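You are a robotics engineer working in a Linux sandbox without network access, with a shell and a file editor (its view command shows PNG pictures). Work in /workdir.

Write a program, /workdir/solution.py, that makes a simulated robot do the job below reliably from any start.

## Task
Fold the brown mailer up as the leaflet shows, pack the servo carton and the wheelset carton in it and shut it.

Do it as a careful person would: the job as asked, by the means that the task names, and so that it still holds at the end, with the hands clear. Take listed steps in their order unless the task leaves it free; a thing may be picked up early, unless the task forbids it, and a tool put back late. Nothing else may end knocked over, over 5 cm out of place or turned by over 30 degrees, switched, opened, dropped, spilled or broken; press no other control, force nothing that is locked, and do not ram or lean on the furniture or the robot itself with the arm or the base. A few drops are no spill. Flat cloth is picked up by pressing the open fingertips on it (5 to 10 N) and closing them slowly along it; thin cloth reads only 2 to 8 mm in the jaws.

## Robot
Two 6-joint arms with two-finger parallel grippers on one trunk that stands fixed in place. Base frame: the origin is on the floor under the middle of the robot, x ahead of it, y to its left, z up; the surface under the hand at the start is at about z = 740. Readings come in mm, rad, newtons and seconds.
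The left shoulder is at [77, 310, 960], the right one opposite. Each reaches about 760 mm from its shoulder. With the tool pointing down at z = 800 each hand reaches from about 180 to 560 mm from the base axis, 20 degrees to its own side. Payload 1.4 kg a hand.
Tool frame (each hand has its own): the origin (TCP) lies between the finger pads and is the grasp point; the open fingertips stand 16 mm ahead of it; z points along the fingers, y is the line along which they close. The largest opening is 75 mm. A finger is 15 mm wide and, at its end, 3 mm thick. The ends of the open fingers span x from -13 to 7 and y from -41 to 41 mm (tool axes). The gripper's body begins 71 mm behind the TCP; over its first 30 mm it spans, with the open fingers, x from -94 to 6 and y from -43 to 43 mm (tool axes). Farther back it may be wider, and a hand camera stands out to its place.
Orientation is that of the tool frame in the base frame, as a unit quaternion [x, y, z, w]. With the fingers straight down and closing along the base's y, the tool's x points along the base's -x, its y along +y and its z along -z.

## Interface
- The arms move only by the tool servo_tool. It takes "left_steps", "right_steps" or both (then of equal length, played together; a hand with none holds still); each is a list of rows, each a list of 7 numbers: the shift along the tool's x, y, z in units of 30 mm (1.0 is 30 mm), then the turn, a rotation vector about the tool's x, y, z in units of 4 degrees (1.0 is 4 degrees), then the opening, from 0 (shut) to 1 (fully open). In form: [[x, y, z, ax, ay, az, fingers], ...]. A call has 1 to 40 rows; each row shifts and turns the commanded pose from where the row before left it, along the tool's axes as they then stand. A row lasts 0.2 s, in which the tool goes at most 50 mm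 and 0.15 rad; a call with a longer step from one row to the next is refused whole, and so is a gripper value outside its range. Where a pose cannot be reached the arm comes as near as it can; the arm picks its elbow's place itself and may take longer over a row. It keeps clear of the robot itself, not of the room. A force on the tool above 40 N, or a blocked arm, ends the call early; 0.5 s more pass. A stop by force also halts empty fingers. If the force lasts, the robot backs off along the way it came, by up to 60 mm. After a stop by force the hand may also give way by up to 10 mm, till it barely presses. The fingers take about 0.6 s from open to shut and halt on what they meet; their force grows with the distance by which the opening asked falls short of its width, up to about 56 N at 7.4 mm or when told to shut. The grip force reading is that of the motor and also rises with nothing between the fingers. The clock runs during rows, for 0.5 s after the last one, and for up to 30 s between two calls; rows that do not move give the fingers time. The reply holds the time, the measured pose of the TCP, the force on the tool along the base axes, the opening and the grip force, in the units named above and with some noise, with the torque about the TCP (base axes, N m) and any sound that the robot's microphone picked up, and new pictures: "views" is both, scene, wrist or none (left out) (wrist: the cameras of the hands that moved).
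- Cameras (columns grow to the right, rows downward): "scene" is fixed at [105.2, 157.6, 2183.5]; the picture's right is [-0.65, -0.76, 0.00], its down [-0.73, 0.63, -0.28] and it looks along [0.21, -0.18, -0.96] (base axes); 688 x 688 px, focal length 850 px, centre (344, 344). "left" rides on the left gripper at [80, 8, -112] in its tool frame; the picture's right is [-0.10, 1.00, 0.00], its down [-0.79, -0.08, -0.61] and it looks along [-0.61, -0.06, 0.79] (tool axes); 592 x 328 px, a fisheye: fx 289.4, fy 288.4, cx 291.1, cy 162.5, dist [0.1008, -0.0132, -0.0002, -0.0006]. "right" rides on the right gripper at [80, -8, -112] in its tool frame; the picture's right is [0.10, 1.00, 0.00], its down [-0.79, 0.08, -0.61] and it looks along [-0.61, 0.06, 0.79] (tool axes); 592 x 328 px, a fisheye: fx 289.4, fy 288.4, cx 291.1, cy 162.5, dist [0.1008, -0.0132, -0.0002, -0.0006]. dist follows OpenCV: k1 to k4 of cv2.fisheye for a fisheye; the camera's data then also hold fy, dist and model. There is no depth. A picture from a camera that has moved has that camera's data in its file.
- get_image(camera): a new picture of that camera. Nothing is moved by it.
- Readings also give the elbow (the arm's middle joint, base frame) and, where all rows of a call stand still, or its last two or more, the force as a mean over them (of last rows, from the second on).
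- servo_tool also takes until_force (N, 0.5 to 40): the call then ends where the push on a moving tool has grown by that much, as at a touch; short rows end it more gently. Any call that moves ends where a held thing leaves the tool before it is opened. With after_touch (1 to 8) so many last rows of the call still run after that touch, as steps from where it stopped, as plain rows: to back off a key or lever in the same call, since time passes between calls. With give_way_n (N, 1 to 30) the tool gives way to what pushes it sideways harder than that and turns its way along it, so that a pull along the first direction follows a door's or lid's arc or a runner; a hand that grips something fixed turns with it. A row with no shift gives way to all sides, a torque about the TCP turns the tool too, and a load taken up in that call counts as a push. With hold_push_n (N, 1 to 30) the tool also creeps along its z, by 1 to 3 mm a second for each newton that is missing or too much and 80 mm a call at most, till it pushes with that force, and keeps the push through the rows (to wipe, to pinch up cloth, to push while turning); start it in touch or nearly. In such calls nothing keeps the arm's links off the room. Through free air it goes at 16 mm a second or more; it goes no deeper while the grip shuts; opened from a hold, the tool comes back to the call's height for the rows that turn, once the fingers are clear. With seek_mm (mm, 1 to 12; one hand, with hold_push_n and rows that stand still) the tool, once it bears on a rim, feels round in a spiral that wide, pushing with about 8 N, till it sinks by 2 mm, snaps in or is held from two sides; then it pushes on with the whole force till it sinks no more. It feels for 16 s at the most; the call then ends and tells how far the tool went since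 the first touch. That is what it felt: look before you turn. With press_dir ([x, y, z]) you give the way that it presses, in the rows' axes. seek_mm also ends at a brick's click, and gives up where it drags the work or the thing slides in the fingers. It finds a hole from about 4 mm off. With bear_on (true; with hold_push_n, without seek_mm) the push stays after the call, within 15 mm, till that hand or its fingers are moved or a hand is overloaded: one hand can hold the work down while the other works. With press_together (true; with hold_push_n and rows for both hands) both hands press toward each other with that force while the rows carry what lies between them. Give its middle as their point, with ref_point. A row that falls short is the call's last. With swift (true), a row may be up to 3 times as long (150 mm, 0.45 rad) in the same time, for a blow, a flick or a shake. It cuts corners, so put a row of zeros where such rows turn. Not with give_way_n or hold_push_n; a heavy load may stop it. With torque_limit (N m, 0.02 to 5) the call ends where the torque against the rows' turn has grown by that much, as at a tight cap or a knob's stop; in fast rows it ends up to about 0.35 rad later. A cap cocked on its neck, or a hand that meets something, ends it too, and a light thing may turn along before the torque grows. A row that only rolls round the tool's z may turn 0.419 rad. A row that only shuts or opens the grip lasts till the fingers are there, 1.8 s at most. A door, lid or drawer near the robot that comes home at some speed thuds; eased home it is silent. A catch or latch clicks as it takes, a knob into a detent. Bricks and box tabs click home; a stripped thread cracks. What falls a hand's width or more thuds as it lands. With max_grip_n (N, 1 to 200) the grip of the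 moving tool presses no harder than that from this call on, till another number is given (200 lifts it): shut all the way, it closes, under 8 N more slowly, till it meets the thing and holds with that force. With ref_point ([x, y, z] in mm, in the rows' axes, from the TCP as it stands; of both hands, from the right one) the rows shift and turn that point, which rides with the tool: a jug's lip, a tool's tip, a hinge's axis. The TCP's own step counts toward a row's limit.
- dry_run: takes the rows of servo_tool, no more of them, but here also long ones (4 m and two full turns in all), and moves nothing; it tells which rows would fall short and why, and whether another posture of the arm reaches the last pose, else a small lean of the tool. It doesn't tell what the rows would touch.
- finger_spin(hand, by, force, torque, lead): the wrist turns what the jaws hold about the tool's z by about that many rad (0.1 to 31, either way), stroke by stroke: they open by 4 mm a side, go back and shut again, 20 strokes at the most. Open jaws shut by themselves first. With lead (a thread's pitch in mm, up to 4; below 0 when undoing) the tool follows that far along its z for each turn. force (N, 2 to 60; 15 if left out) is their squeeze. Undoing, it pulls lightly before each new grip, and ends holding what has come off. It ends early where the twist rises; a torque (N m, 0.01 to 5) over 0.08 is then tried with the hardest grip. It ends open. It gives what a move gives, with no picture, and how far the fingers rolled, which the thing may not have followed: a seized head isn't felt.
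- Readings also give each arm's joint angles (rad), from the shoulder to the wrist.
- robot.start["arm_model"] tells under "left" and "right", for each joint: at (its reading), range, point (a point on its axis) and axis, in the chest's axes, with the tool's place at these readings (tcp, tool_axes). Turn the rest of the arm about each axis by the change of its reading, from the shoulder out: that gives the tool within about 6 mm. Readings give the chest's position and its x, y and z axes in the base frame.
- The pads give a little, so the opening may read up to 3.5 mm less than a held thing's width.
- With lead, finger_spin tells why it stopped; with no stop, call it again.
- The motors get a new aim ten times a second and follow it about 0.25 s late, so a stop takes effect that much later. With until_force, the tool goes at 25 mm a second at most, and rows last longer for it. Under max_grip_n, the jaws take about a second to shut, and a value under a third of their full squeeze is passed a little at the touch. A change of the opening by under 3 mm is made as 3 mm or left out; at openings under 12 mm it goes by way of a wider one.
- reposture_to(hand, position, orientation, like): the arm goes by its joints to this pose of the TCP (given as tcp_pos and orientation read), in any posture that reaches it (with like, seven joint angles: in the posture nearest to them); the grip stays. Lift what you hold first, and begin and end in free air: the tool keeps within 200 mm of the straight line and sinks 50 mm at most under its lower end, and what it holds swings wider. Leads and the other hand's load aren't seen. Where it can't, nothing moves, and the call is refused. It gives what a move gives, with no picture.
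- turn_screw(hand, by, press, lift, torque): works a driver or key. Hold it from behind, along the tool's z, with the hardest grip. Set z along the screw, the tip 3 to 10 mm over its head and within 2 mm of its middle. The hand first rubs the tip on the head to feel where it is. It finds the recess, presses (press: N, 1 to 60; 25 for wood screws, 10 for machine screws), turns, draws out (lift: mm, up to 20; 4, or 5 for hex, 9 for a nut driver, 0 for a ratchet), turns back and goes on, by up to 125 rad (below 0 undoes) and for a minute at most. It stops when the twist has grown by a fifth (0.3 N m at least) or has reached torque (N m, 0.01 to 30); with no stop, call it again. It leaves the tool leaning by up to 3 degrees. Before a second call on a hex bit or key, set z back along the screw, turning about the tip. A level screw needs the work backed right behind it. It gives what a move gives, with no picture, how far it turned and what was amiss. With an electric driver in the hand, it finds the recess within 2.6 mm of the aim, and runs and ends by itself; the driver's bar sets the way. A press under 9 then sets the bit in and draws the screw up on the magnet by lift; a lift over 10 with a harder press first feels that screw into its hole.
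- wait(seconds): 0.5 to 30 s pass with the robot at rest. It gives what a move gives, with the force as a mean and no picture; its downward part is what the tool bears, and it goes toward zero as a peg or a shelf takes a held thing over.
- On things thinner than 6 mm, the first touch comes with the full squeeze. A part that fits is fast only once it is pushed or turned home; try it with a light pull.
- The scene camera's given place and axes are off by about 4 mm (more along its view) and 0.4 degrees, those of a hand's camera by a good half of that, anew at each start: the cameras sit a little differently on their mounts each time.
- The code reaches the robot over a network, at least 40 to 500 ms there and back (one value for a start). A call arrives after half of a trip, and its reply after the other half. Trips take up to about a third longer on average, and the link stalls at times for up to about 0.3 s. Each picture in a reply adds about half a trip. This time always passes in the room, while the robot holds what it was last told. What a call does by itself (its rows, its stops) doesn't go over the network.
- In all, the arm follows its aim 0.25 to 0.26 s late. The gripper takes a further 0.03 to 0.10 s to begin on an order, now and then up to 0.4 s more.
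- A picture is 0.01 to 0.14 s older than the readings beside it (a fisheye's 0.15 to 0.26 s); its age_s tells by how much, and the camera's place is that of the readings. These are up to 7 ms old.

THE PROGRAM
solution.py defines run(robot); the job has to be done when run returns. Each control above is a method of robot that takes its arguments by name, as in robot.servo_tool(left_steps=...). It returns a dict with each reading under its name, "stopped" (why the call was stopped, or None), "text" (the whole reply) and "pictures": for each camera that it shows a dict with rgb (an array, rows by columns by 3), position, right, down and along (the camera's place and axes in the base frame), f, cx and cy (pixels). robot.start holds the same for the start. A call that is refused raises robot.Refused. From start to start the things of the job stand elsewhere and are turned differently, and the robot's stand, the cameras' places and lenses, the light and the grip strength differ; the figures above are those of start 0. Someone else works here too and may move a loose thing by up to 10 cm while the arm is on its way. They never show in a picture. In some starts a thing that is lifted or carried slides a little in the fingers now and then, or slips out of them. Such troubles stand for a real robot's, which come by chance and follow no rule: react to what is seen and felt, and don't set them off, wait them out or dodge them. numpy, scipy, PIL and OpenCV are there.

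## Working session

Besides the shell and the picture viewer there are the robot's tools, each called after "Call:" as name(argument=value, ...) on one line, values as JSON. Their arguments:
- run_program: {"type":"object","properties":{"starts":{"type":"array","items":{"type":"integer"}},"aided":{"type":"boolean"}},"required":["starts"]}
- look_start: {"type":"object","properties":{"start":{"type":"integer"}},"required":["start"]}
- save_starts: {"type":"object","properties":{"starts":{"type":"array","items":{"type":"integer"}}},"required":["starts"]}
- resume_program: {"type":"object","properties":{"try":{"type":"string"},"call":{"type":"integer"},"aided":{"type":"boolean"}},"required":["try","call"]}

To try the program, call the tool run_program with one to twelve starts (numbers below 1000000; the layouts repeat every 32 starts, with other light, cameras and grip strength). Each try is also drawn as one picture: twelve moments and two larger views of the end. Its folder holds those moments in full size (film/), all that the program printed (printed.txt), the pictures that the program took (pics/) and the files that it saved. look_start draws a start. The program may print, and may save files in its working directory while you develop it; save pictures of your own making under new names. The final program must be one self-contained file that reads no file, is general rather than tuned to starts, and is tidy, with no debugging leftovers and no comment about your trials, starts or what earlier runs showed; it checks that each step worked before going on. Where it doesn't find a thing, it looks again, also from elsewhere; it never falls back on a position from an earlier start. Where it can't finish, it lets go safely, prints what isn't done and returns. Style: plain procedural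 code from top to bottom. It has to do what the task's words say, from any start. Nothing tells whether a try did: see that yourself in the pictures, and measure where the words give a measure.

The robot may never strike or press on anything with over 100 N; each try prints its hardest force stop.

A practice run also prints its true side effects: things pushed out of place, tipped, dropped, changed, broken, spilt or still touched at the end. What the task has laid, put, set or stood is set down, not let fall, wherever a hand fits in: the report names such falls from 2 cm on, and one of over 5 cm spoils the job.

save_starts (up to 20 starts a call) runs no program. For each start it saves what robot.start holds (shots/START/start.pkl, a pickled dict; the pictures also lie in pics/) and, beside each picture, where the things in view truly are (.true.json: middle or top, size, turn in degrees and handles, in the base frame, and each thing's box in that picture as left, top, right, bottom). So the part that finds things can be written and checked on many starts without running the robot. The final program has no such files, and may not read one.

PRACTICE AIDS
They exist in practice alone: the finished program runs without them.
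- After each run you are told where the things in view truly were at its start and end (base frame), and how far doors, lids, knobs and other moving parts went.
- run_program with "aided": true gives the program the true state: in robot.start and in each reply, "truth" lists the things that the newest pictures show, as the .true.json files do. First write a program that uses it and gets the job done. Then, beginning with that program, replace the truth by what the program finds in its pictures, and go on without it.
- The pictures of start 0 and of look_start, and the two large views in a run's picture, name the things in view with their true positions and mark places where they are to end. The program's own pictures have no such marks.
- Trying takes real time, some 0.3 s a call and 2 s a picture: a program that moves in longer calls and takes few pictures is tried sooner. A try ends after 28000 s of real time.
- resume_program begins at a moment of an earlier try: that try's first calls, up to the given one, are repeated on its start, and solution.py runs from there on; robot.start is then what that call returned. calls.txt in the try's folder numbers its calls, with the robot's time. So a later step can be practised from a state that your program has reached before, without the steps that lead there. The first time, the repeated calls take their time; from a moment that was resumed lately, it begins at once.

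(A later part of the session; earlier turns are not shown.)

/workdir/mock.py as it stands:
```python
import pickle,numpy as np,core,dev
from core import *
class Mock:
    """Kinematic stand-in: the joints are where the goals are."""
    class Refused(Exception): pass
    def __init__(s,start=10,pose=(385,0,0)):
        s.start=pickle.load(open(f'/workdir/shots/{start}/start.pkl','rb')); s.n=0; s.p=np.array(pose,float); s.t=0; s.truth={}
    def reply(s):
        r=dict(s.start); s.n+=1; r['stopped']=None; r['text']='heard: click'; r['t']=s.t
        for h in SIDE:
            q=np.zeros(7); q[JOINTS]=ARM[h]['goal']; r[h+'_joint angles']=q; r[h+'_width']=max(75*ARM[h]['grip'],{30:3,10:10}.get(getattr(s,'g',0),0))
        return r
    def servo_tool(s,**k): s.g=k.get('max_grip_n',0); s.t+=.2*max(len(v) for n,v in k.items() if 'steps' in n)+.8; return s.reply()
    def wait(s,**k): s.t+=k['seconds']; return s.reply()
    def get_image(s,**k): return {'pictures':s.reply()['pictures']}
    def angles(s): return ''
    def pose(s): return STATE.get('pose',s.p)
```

```bash
cd /workdir && wc -l core.py sight.py steps.py dev.py mock.py off.py col.py && cat core.py
```

```text
  462 core.py
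  144 sight.py
  652 steps.py
   70 dev.py
   17 mock.py
   49 off.py
   80 col.py
 1474 total
import re

import cv2
import numpy as np
from scipy.ndimage import map_coordinates
from scipy.spatial.transform import Rotation
from dev import say

# ---------------------------------------------------------------- geometry

TABLE = 740.0
SIDE = {'left': 1, 'right': -1}
OTHER = {'left': 'right', 'right': 'left'}
DOWN = np.diag([-1.0, 1.0, -1.0])
EYE = np.eye(3)


def vec(*values):
    return np.array(values, float)


def turn(v):
    """Rotation matrix of a rotation vector."""
    return cv2.Rodrigues(np.asarray(v, float))[0]


def unturn(R):
    """Rotation vector of a rotation matrix."""
    return Rotation.from_matrix(R).as_rotvec()


def rx(degrees):
    return turn([np.radians(degrees), 0, 0])


def ry(degrees):
    return turn([0, np.radians(degrees), 0])


def rz(degrees):
    return turn([0, 0, np.radians(degrees)])


def wrap(degrees, period=360):
    return (degrees + period / 2) % period - period / 2


# ---------------------------------------------------------------- arm model

JOINTS = [0, 1, 3, 4, 5, 6]
FRICTION = vec(5.5, 22, 14.5, 11, 11.5, 10) / 1000   # rad that a joint trails its aim
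STIFFNESS = vec(80, 80, 80, 10, 10, 10)             # N m / rad
BACKLASH = vec(2.5, 1, 0, 1, 1, 1.5) / 1000
TIP = vec(0, 0, 16)
# joint zeros (6), shift and tilt of the arm's foot (5), shift and turn of its camera (6)
SPREAD = np.r_[.008, .02, .02, .04, .04, .05, 2, 2, 2, .003, .003, 2, 2, 2, .003, .003, .003]

ARM = {}
STATE = {}


def set_up(robot):
    """Takes over the arms' models and their present posture."""
    STATE.clear()
    STATE.update(robot=robot, reply=robot.start, views=[], heard=[], folds={}, loose={}, scene_fix=np.zeros(6))
    for hand in SIDE:
        model = robot.start['arm_model'][hand]
        chest = vec(0, 0, round(robot.start['chest position'][2]))
        axes = np.array(model['axis'])[JOINTS]
        q = np.array(model['at'])[JOINTS]
        ARM[hand] = arm = dict(
            at=q, limits=np.array(model['range'])[JOINTS], points=np.array(model['point'])[JOINTS] + chest,
            axes=axes / np.linalg.norm(axes, axis=1)[:, None], tcp=model['tcp'] + chest,
            tool=Rotation.from_matrix(np.transpose(model['tool_axes'])).as_matrix(),
            errors=np.zeros(len(SPREAD)), goal=q, aim=q, sense=np.zeros(6), trim=np.zeros(6), grip=1.0,
            push=np.zeros(3), bearing=TIP, lost=False)
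        p, R = nominal_pose(hand, q)
        place, axes = camera_of(robot.start['pictures'][hand])
        arm['camera'] = R.T @ (place - p), R.T @ axes


def nominal_pose(hand, q, jacobian=False):
    """Pose of the TCP as the robot reckons it from its joints."""
    arm = ARM[hand]
    R, p, axes, points = EYE, np.zeros(3), [], []
    for axis, point, angle in zip(arm['axes'], arm['points'], q - arm['at']):
        axes.append(R @ axis)
        points.append(R @ point + p)
        R = R @ turn(axis * angle)
        p = points[-1] - R @ point
    tcp = R @ arm['tcp'] + p
    if jacobian:
        return tcp, R @ arm['tool'], np.array(axes), np.array(points)
    return tcp, R @ arm['tool']


def true_pose(hand, q, errors=None):
    """Place of the fingertips' middle and the tool's axes, with the arm's measured errors."""
    e = ARM[hand]['errors'] if errors is None else errors
    p, R = nominal_pose(hand, q + e[:6])
    foot, tilt = ARM[hand]['points'][0], turn([e[9], e[10], 0])
    return foot + e[6:9] + tilt @ (p + R @ TIP - foot), tilt @ R


def true_camera(hand, q, errors=None):
    e = ARM[hand]['errors'] if errors is None else errors
    p, R = true_pose(hand, q, e)
    place, axes = ARM[hand]['camera']
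    return p + R @ (place - TIP + e[11:14]), R @ turn(e[14:17]) @ axes


def solve_joints(hand, p, R, q=None, rounds=60):
    """Joints that bring the fingertips to a pose, and how far they miss it; the place counts most."""
    arm = ARM[hand]
    if q is None:
        foot = arm['points'][0]
        q = vec(arm['axes'][0, 2] * np.arctan2(p[1] - foot[1], p[0] - foot[0]), .6, 1.5, .6, np.pi / 2, 0)
    low, high = arm['limits'][:, 0] + .04, arm['limits'][:, 1] - .04
    weight = vec(1, 1, 1, 60, 60, 60)
    for _ in range(rounds):
        now, axes_now = true_pose(hand, q)
        miss = np.r_[p - now, unturn(R @ axes_now.T)] * weight
        if np.linalg.norm(miss) < .03:
            break
        _, _, axes, points = nominal_pose(hand, q + arm['errors'][:6], True)
        J = np.vstack([np.cross(axes, now - points).T, axes.T]) * weight[:, None]
        step = np.linalg.solve(J.T @ J + 9 * np.eye(6), J.T @ miss)
        J = J * ~((q <= low) & (step < 0) | (q >= high) & (step > 0))
        step = np.linalg.solve(J.T @ J + 9 * np.eye(6), J.T @ miss)
        if np.abs(step).max() < 1e-4:
            break
        q = np.clip(q + step * min(1, .4 / np.abs(step).max()), low, high)
    return q, np.linalg.norm(miss)


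def joints(hand, reply=None):
    """The joints' readings, less the gears' play."""
    reply = reply or STATE['reply']
    return np.array(reply[hand + '_joint angles'])[JOINTS] - BACKLASH * ARM[hand]['sense']


def tip(hand):
    return true_pose(hand, joints(hand))[0]


def goal(hand):
    return true_pose(hand, ARM[hand]['goal'])


# ---------------------------------------------------------------- motion

def trace(hand, waypoints, speed=120):
    """Goals, one a row, along straight lines through (place, axes[, opening[, push]]) waypoints."""
    arm, path = ARM[hand], []
    q, grip0, push0 = arm['goal'], arm['grip'], arm['push']
    p0, R0 = goal(hand)
    for p1, R1, *more in waypoints:
        grip1 = more[0] if more else grip0
        push1 = np.array(more[1], float) if more[1:] else np.zeros(3)
        w = unturn(R1 @ R0.T)
        way = max(np.linalg.norm(p1 - p0), 5 * np.linalg.norm(push1 - push0), 15 * abs(grip1 - grip0))
        n = int(np.ceil(max(way * 5 / speed, np.linalg.norm(w) / min(.11, speed / 700), 1)))
        for k in np.arange(1, n + 1) / n:
            q, miss = solve_joints(hand, p0 + (p1 - p0) * k, turn(w * k) @ R0, q)
            STATE['miss'] = max(STATE.get('miss', 0), miss)
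            path.append((q, grip0 + (grip1 - grip0) * k, push0 + (push1 - push0) * k))
        p0, R0, grip0, push0 = p1, R1, grip1, push1
    return path


def swing(hand, p, R, grip=None):
    """Goals, one a row, straight through joint space to a pose."""
    q0, (q1, miss) = ARM[hand]['goal'], solve_joints(hand, p, R)
    STATE['miss'] = max(STATE.get('miss', 0), miss)
    n = int(np.abs((q1 - q0) / vec(.07, .07, .08, .11, .11, .13)).max()) + 1
    return [(q0 + (q1 - q0) * k / n, ARM[hand]['grip'] if grip is None else grip, np.zeros(3)) for k in range(1, n + 1)]


def stay(hand):
    return [(ARM[hand]['goal'], ARM[hand]['grip'], ARM[hand]['push'])]


def rows_for(hand, path):
    """Turns goals into rows, leading each joint by what its friction and the push make it trail."""
    arm, rows = ARM[hand], []
    for q, grip, push in path:
        arm['sense'] = np.clip(arm['sense'] + (q - arm['goal']) / .002, -1, 1)
        arm['trim'] = arm['trim'] * np.exp(-np.abs(q - arm['goal']) / .1)
        p, R, axes, points = nominal_pose(hand, q, True)
        bend = np.cross(axes, p + R @ arm['bearing'] - points) @ push / 1000 / STIFFNESS
        aim = q + arm['sense'] * (FRICTION * .9 + BACKLASH) + arm['trim'] + bend
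        aim = np.clip(aim, arm['limits'][:, 0] + .005, arm['limits'][:, 1] - .005)
        for n in range(1, 30):
            poses = [nominal_pose(hand, arm['aim'] + (aim - arm['aim']) * k / n) for k in range(n + 1)]
            steps = [np.r_[a[1].T @ (b[0] - a[0]) / 30, np.degrees(unturn(a[1].T @ b[1])) / 4, np.clip(grip, 0, 1)]
                     for a, b in zip(poses, poses[1:])]
            if all(np.linalg.norm(s[:3]) < 1.62 and np.linalg.norm(s[3:6]) < 2.1 for s in steps):
                break
        rows.append([s.tolist() for s in steps])
        arm.update(goal=q, aim=aim, grip=grip, push=push)
    return rows


def play(paths, rest=1, **options):
    """Runs the hands' paths together."""
    count = max(len(path) for path in paths.values())
    groups = {hand: rows_for(hand, path + (count - len(path)) * path[-1:]) for hand, path in paths.items()}
    rows, goals = {hand: [] for hand in paths}, []
    for k in range(count):
        longest = max(len(group[k]) for group in groups.values())
        goals += [k] * longest
        for hand, group in groups.items():
            rows[hand] += group[k] + [[0.0] * 6 + group[k][0][6:]] * (longest - len(group[k]))
    for hand in rows:
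        rows[hand] += [[0.0] * 6 + rows[hand][-1][6:]] * rest
    for k in range(0, len(rows[hand]), 40):
        steps = {hand + '_steps': r[k:k + 40] for hand, r in rows.items()}
        reply = STATE['reply'] = STATE['robot'].servo_tool(**steps, **options)
        STATE['heard'] += re.findall('heard: (.*)', reply['text'])
        for hand in re.findall('(left|right) hand out of reach', reply['text']):
            ARM[hand]['lost'] = True
        stop = re.search(r'row (\d+) \((left|right) hand', reply['stopped'] or '')
        if stop:
            hand, done = stop[2], goals[min(k + int(stop[1]), len(goals) - 1)]
            q = np.array(reply[hand + '_joint angles'])[JOINTS]
            ARM[hand].update(goal=q, aim=q, trim=np.zeros(6), push=np.zeros(3), lost=False)
            if 'left the tool' in reply['stopped'] and len(paths) == 1:
                return play({hand: paths[hand][done:]}, rest, **options)
            break
    return reply


def move(hand, *waypoints, speed=120, **options):
    return play({hand: trace(hand, waypoints, speed)}, **options)


def regain(hand):
    """Sends an arm that has strayed from its aim there by its joints, in free air."""
    arm = ARM[hand]
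    if arm['lost'] or np.linalg.norm(tip(hand) - goal(hand)[0]) > 30:
        say('regain', hand, arm['lost'], tip(hand) - goal(hand)[0])
        p, R = nominal_pose(hand, arm['aim'])
        STATE['reply'] = STATE['robot'].reposture_to(hand=hand, position=p.tolist(), like=np.insert(arm['aim'], 2, 0).tolist(),
                                                     orientation=Rotation.from_matrix(R).as_quat().tolist())
        arm['lost'] = False
        say('regained', tip(hand) - goal(hand)[0])


def settle(*hands, within=1.0, tries=3):
    """Corrects what the joints still miss of their goals, in free air."""
    for _ in range(tries):
        off = [hand for hand in hands if np.linalg.norm(tip(hand) - goal(hand)[0]) > within]
        if not off:
            return
        for hand in off:
            arm = ARM[hand]
            miss = arm['goal'] - joints(hand)
            moving = np.abs(miss) > vec(1.1, 1.1, 1.5, 2.5, 2.5, 6) / 1000
            onward = np.sign(miss) * arm['sense'] > .5
            arm['trim'] = np.clip(arm['trim'] + miss * moving * np.where(onward, 1, .7), -.03, .03)
            arm['sense'] = np.where(moving, np.sign(miss), arm['sense'])
        play({hand: stay(hand) for hand in off})


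# ---------------------------------------------------------------- cameras

def camera_of(picture):
    axes = np.transpose([picture['right'], picture['down'], picture['along']])
    return np.array(picture['position'], float), Rotation.from_matrix(axes).as_matrix()


def project(picture, camera, points):
    X = (points - camera[0]) @ camera[1]
    if 'dist' not in picture:
        return vec(picture['cx'], picture['cy']) + picture['f'] * X[..., :2] / X[..., 2:]
    r = np.hypot(X[..., :1], X[..., 1:2]) + 1e-9
    t = np.minimum(np.arctan2(r, X[..., 2:]), 1.6)
    bent = t * np.polyval(np.r_[picture['dist'][::-1], 1], t * t)
    return vec(picture['cx'], picture['cy']) + vec(picture['f'], picture['fy']) * X[..., :2] * bent / r


def colours(picture):
    """Redness, blueness and brightness, as logarithms."""
    f = picture['rgb'].astype('f4') + 3
    layers = np.log(f[..., 0] / f[..., 1]), np.log(f[..., 2] / f[..., 1]), np.log(f.mean(-1))
    return [cv2.GaussianBlur(layer, (0, 0), .7) for layer in layers]


def arc(x, y, radius, start, end, count):
    return [(x + radius * np.cos(a), y + radius * np.sin(a)) for a in np.radians(np.linspace(start, end, count))]


def mirrored(half):
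    """Outline (along, across) from its right half, given as (across, along)."""
    return np.array([(u, -v) for v, u in half] + [(u, v) for v, u in half[::-1]], float)


# The mailer's frame: x from the middle of its base to the lid, y to the left.
OUTLINE = mirrored(arc(0, -119.2, 11, 90, 0, 5) + [
    (85, -119.2), (85, -117.5), (110, -116), (135.4, -101), (135.4, -60), (132, -56), (153.5, -55.6),
    (153.5, -51.6), (160, -51.6), (223.8, -48.7), (223.8, -38), (226, -36), (226, -21), (223.8, -19),
    (223.8, 19), (226, 21), (226, 36), (223.8, 38), (223.8, 48.7), (160, 51.6), (153.5, 51.6), (153.5, 55.6),
    (132, 56), (135.4, 60), (135.4, 101), (110, 116), (85, 117.5), (78, 121), (91, 124), (105.7, 133),
    (121, 148.5), (133.6, 166.5), (133.6, 198.3), (77.5, 218.3), (77.5, 224), (72.8, 224)] + arc(52.8, 263.4, 20, 0, 90, 5))


def both_sides(name, parent, hinge, outline):
    """A panel of the left side, from (along, across) corners, and its mirror image."""
    return {f'{hand} {name}': (parent.format(hand), vec(0, s * hinge, 1.5), vec(0, s, 0), np.array(outline[::s]) * [1, s])
            for hand, s in SIDE.items()}


def across(parent, hinge, outline):
    """A panel whose crease runs from left to right, from the (across, along) corners of its right half."""
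    return parent, vec(hinge, 0, 1.5), vec(np.sign(hinge), 0, 0), mirrored(outline)


# Each panel: what it hangs on, a point of that crease, the way it points when flat, and its outline.
PANELS = {
    'base': (None, None, None, mirrored([(88, -54), (88, 54)])),
    'front wall': across('base', -54, arc(0, -119.2, 11, 90, 0, 4) + [(85, -119.2), (85, -54)]),
    'back wall': across('base', 54, [(85, 54), (85, 119)]),
    'lid': across('back wall', 119, [(77, 119), (77, 223.5)]),
    'tuck flap': across('lid', 223.5, [(72.8, 223.5)] + arc(52.8, 263.4, 20, 0, 90, 4)),
    **both_sides('front ear', 'front wall', 85, [(-117.5, 85), (-57, 85), (-60, 135.4), (-101, 135.4), (-116, 110)]),
    **both_sides('back ear', 'back wall', 85, [(57, 85), (117.5, 85), (116, 110), (101, 135.4), (60, 135.4)]),
    **both_sides('outer wall', 'base', 88, [(-55.5, 88), (55.5, 88), (55.5, 153.3), (-55.5, 153.3)]),
    **both_sides('wall top', '{} outer wall', 153.3, [(-51.6, 153.3), (51.6, 153.3), (51.6, 160), (-51.6, 160)]),
    **both_sides('inner wall', '{} wall top', 160, [(-51.6, 160), (51.6, 160), (48.7, 224.4), (-48.7, 224.4)]),
    **both_sides('lid wing', 'lid', 77, [(121, 77), (218.3, 77), (198.3, 133.6), (166.5, 133.6), (148.5, 121), (133, 105.7),
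                                         (124, 91)])}


def fold_up(folds):
    """For each panel, the turn and shift that take it from the flat blank to these crease angles."""
    placed = {'base': (EYE, np.zeros(3))}
    for name, (parent, hinge, outward, _) in list(PANELS.items())[1:]:
        R0, t0 = placed[parent]
        R = turn(vec(outward[1], -outward[0], 0) * np.radians(folds.get(name, 0)))
        placed[name] = R0 @ R, R0 @ (hinge - R @ hinge) + t0
    return placed


def edge_samples(polygon, step=4.0, gap=2.5):
    """Points along a polygon's sides and the outward normals there."""
    points, normals = [], []
    for a, b in zip(polygon, np.roll(polygon, -1, 0)):
        length = np.linalg.norm(b - a)
        if length >= 7:
            t = (b - a) / length
            for s in np.linspace(gap, length - gap, max(int(length / step), 1)):
                points.append([*(a + t * s), 2.5])
                normals.append([t[1], -t[0], 0])
    return np.array(points), np.array(normals)


RIM, RIM_NORMAL = edge_samples(OUTLINE)


def find_edges(layers, uv, normal, reach):
    """Along each normal, the offset in pixels at which card gives way to table, and whether it does."""
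    s = np.arange(-reach - 4, reach + 4.01, .5)
    at = uv[:, None] + normal[:, None] * s[None, :, None]
    red, light = (map_coordinates(layers[k], [at[..., 1], at[..., 0]], order=1, cval=np.nan) for k in (0, 2))
    drop = cv2.filter2D(np.nan_to_num(red), -1, np.r_[np.ones(6), 0, -np.ones(6)][None])
    best = drop[:, 8:-8].argmax(1) + 8
    window = np.arange(len(uv))[:, None], best[:, None] + np.arange(-7, 8)
    red_near, light_near = red[window], light[window]
    inner, outer = red_near[:, :3].mean(1), red_near[:, -3:].mean(1)
    share = np.clip((red_near[:, 2:-2] - outer[:, None]) / (inner - outer + 1e-6)[:, None], -.2, 1.2)
    found = (np.isfinite(red).all(1) & (inner - outer > .15)
             & (np.abs(light_near[:, :3].mean(1) - light_near[:, -3:].mean(1)) < .6))
    return np.where(found, s[best] + (share.sum(1) - 5.5) / 2, 0), found


def shifted(camera, change):
    """A camera pose after a shift and a turn about the frame's origin."""
    R = turn(change[3:])
    return R @ camera[0] + change[:3], R @ camera[1]


def fit_camera(picture, camera, reaches):
    """The camera's pose in the flat blank's frame, its information matrix and the count of fitting points."""
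    layers = colours(picture)
    stiff = np.diag([1e-3] * 3 + [50] * 3)
    for reach in reaches:
        uv = project(picture, camera, RIM)
        along = project(picture, camera, RIM + np.cross([0, 0, 1], RIM_NORMAL)) - uv
        normal = along[:, ::-1] * [1, -1] / (np.linalg.norm(along, axis=1)[:, None] + 1e-9)
        normal *= np.sign(((project(picture, camera, RIM + RIM_NORMAL) - uv) * normal).sum(1))[:, None]
        offset, found = find_edges(layers, uv, normal, reach)
        J = np.stack([((project(picture, shifted(camera, d), RIM) - uv) * normal).sum(1) / d.sum()
                      for d in np.diag([.1] * 3 + [1e-3] * 3)], 1)
        change = np.zeros(6)
        for scale in reach / vec(1, 2, 3, 4, 5, 5):
            weight = found / (1 + ((offset - J @ change) / scale) ** 2) ** 2
            information = J.T @ (J * weight[:, None])
            change = np.linalg.solve(information + stiff, J.T @ (weight * offset))
        camera = shifted(camera, change)
    return camera, information, int((found & (np.abs(offset - J @ change) < 1.5)).sum())


def frame(pose):
    """Origin and axes of a thing that lies on the table at (x, y, degrees)."""
    return vec(pose[0], pose[1], TABLE), rz(pose[2])


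def seen_from(pose, camera):
    origin, axes = frame(pose)
    return axes.T @ (camera[0] - origin), axes.T @ camera[1]


def scene_camera(picture, fix=None):
    fix = STATE['scene_fix'] if fix is None else fix
    place, axes = camera_of(picture)
    return place + fix[:3], turn(fix[3:]) @ axes


def add_view(name, picture, pose):
    """Keeps a picture of the flat blank for the calibration, if the outline fits in it."""
    q = None if name == 'scene' else joints(name)
    camera = scene_camera(picture) if q is None else true_camera(name, q)
    reaches = (12, 8, 4, 3, 3) if q is None else (40, 30, 25, 15, 8, 4, 3, 3)
    camera, information, count = fit_camera(picture, seen_from(pose, camera), reaches)
    if count > 110:
        spread = np.linalg.inv(information + 1e-6 * np.eye(6)) + np.diag([.5] * 3 + [.002] * 3) ** 2
        STATE['views'].append(dict(name=name, q=q, picture=picture if q is None else None, camera=camera,
                                   root=np.linalg.cholesky(np.linalg.inv(spread)).T))
    return count


def calibrate(pose):
    """Fits the arms' errors, the scene camera's and the blank's pose to all views; gives the pose."""
    n = len(SPREAD)
    spread = np.r_[SPREAD, SPREAD, 4, 4, 8, .007, .007, .007, 100, 100, 30]
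    centre = np.r_[np.zeros(2 * n + 6), pose]
    x = np.r_[ARM['left']['errors'], ARM['right']['errors'], STATE['scene_fix'], pose]
    own = {'left': np.arange(n), 'right': n + np.arange(n), 'scene': 2 * n + np.arange(6)}

    def misfit(view, values):
        errors, pose = values[:-3], values[-3:]
        camera = scene_camera(view['picture'], errors) if view['q'] is None else true_camera(view['name'], view['q'], errors)
        place, axes = seen_from(pose, camera)
        R = axes @ view['camera'][1].T
        return view['root'] @ np.r_[place - R @ view['camera'][0], unturn(R)]

    for step in range(6):
        H, g = np.eye(len(x)), (centre - x) / spread
        for view in STATE['views']:
            used = np.r_[own[view['name']], 2 * n + 6 + np.arange(3)]
            r = misfit(view, x[used])
            J = np.stack([(misfit(view, x[used] + d) - r) * 1e3 for d in np.diag(spread[used] / 1e3)], 1)
            view['misfit'] = np.linalg.norm(r)
            weight = 1 / (1 + (view['misfit'] / 5) ** 2) if step > 1 else 1
            H[np.ix_(used, used)] += weight * J.T @ J
            g[used] -= weight * J.T @ r
        x = x + spread * np.linalg.solve(H, g)
    ARM['left']['errors'], ARM['right']['errors'], STATE['scene_fix'] = x[:n], x[n:2 * n], x[2 * n:2 * n + 6]
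    return x[-3:]


SLABS = {name: np.array([(*corner, z) for corner in panel[3] for z in (0, 3)]) for name, panel in PANELS.items()}
```

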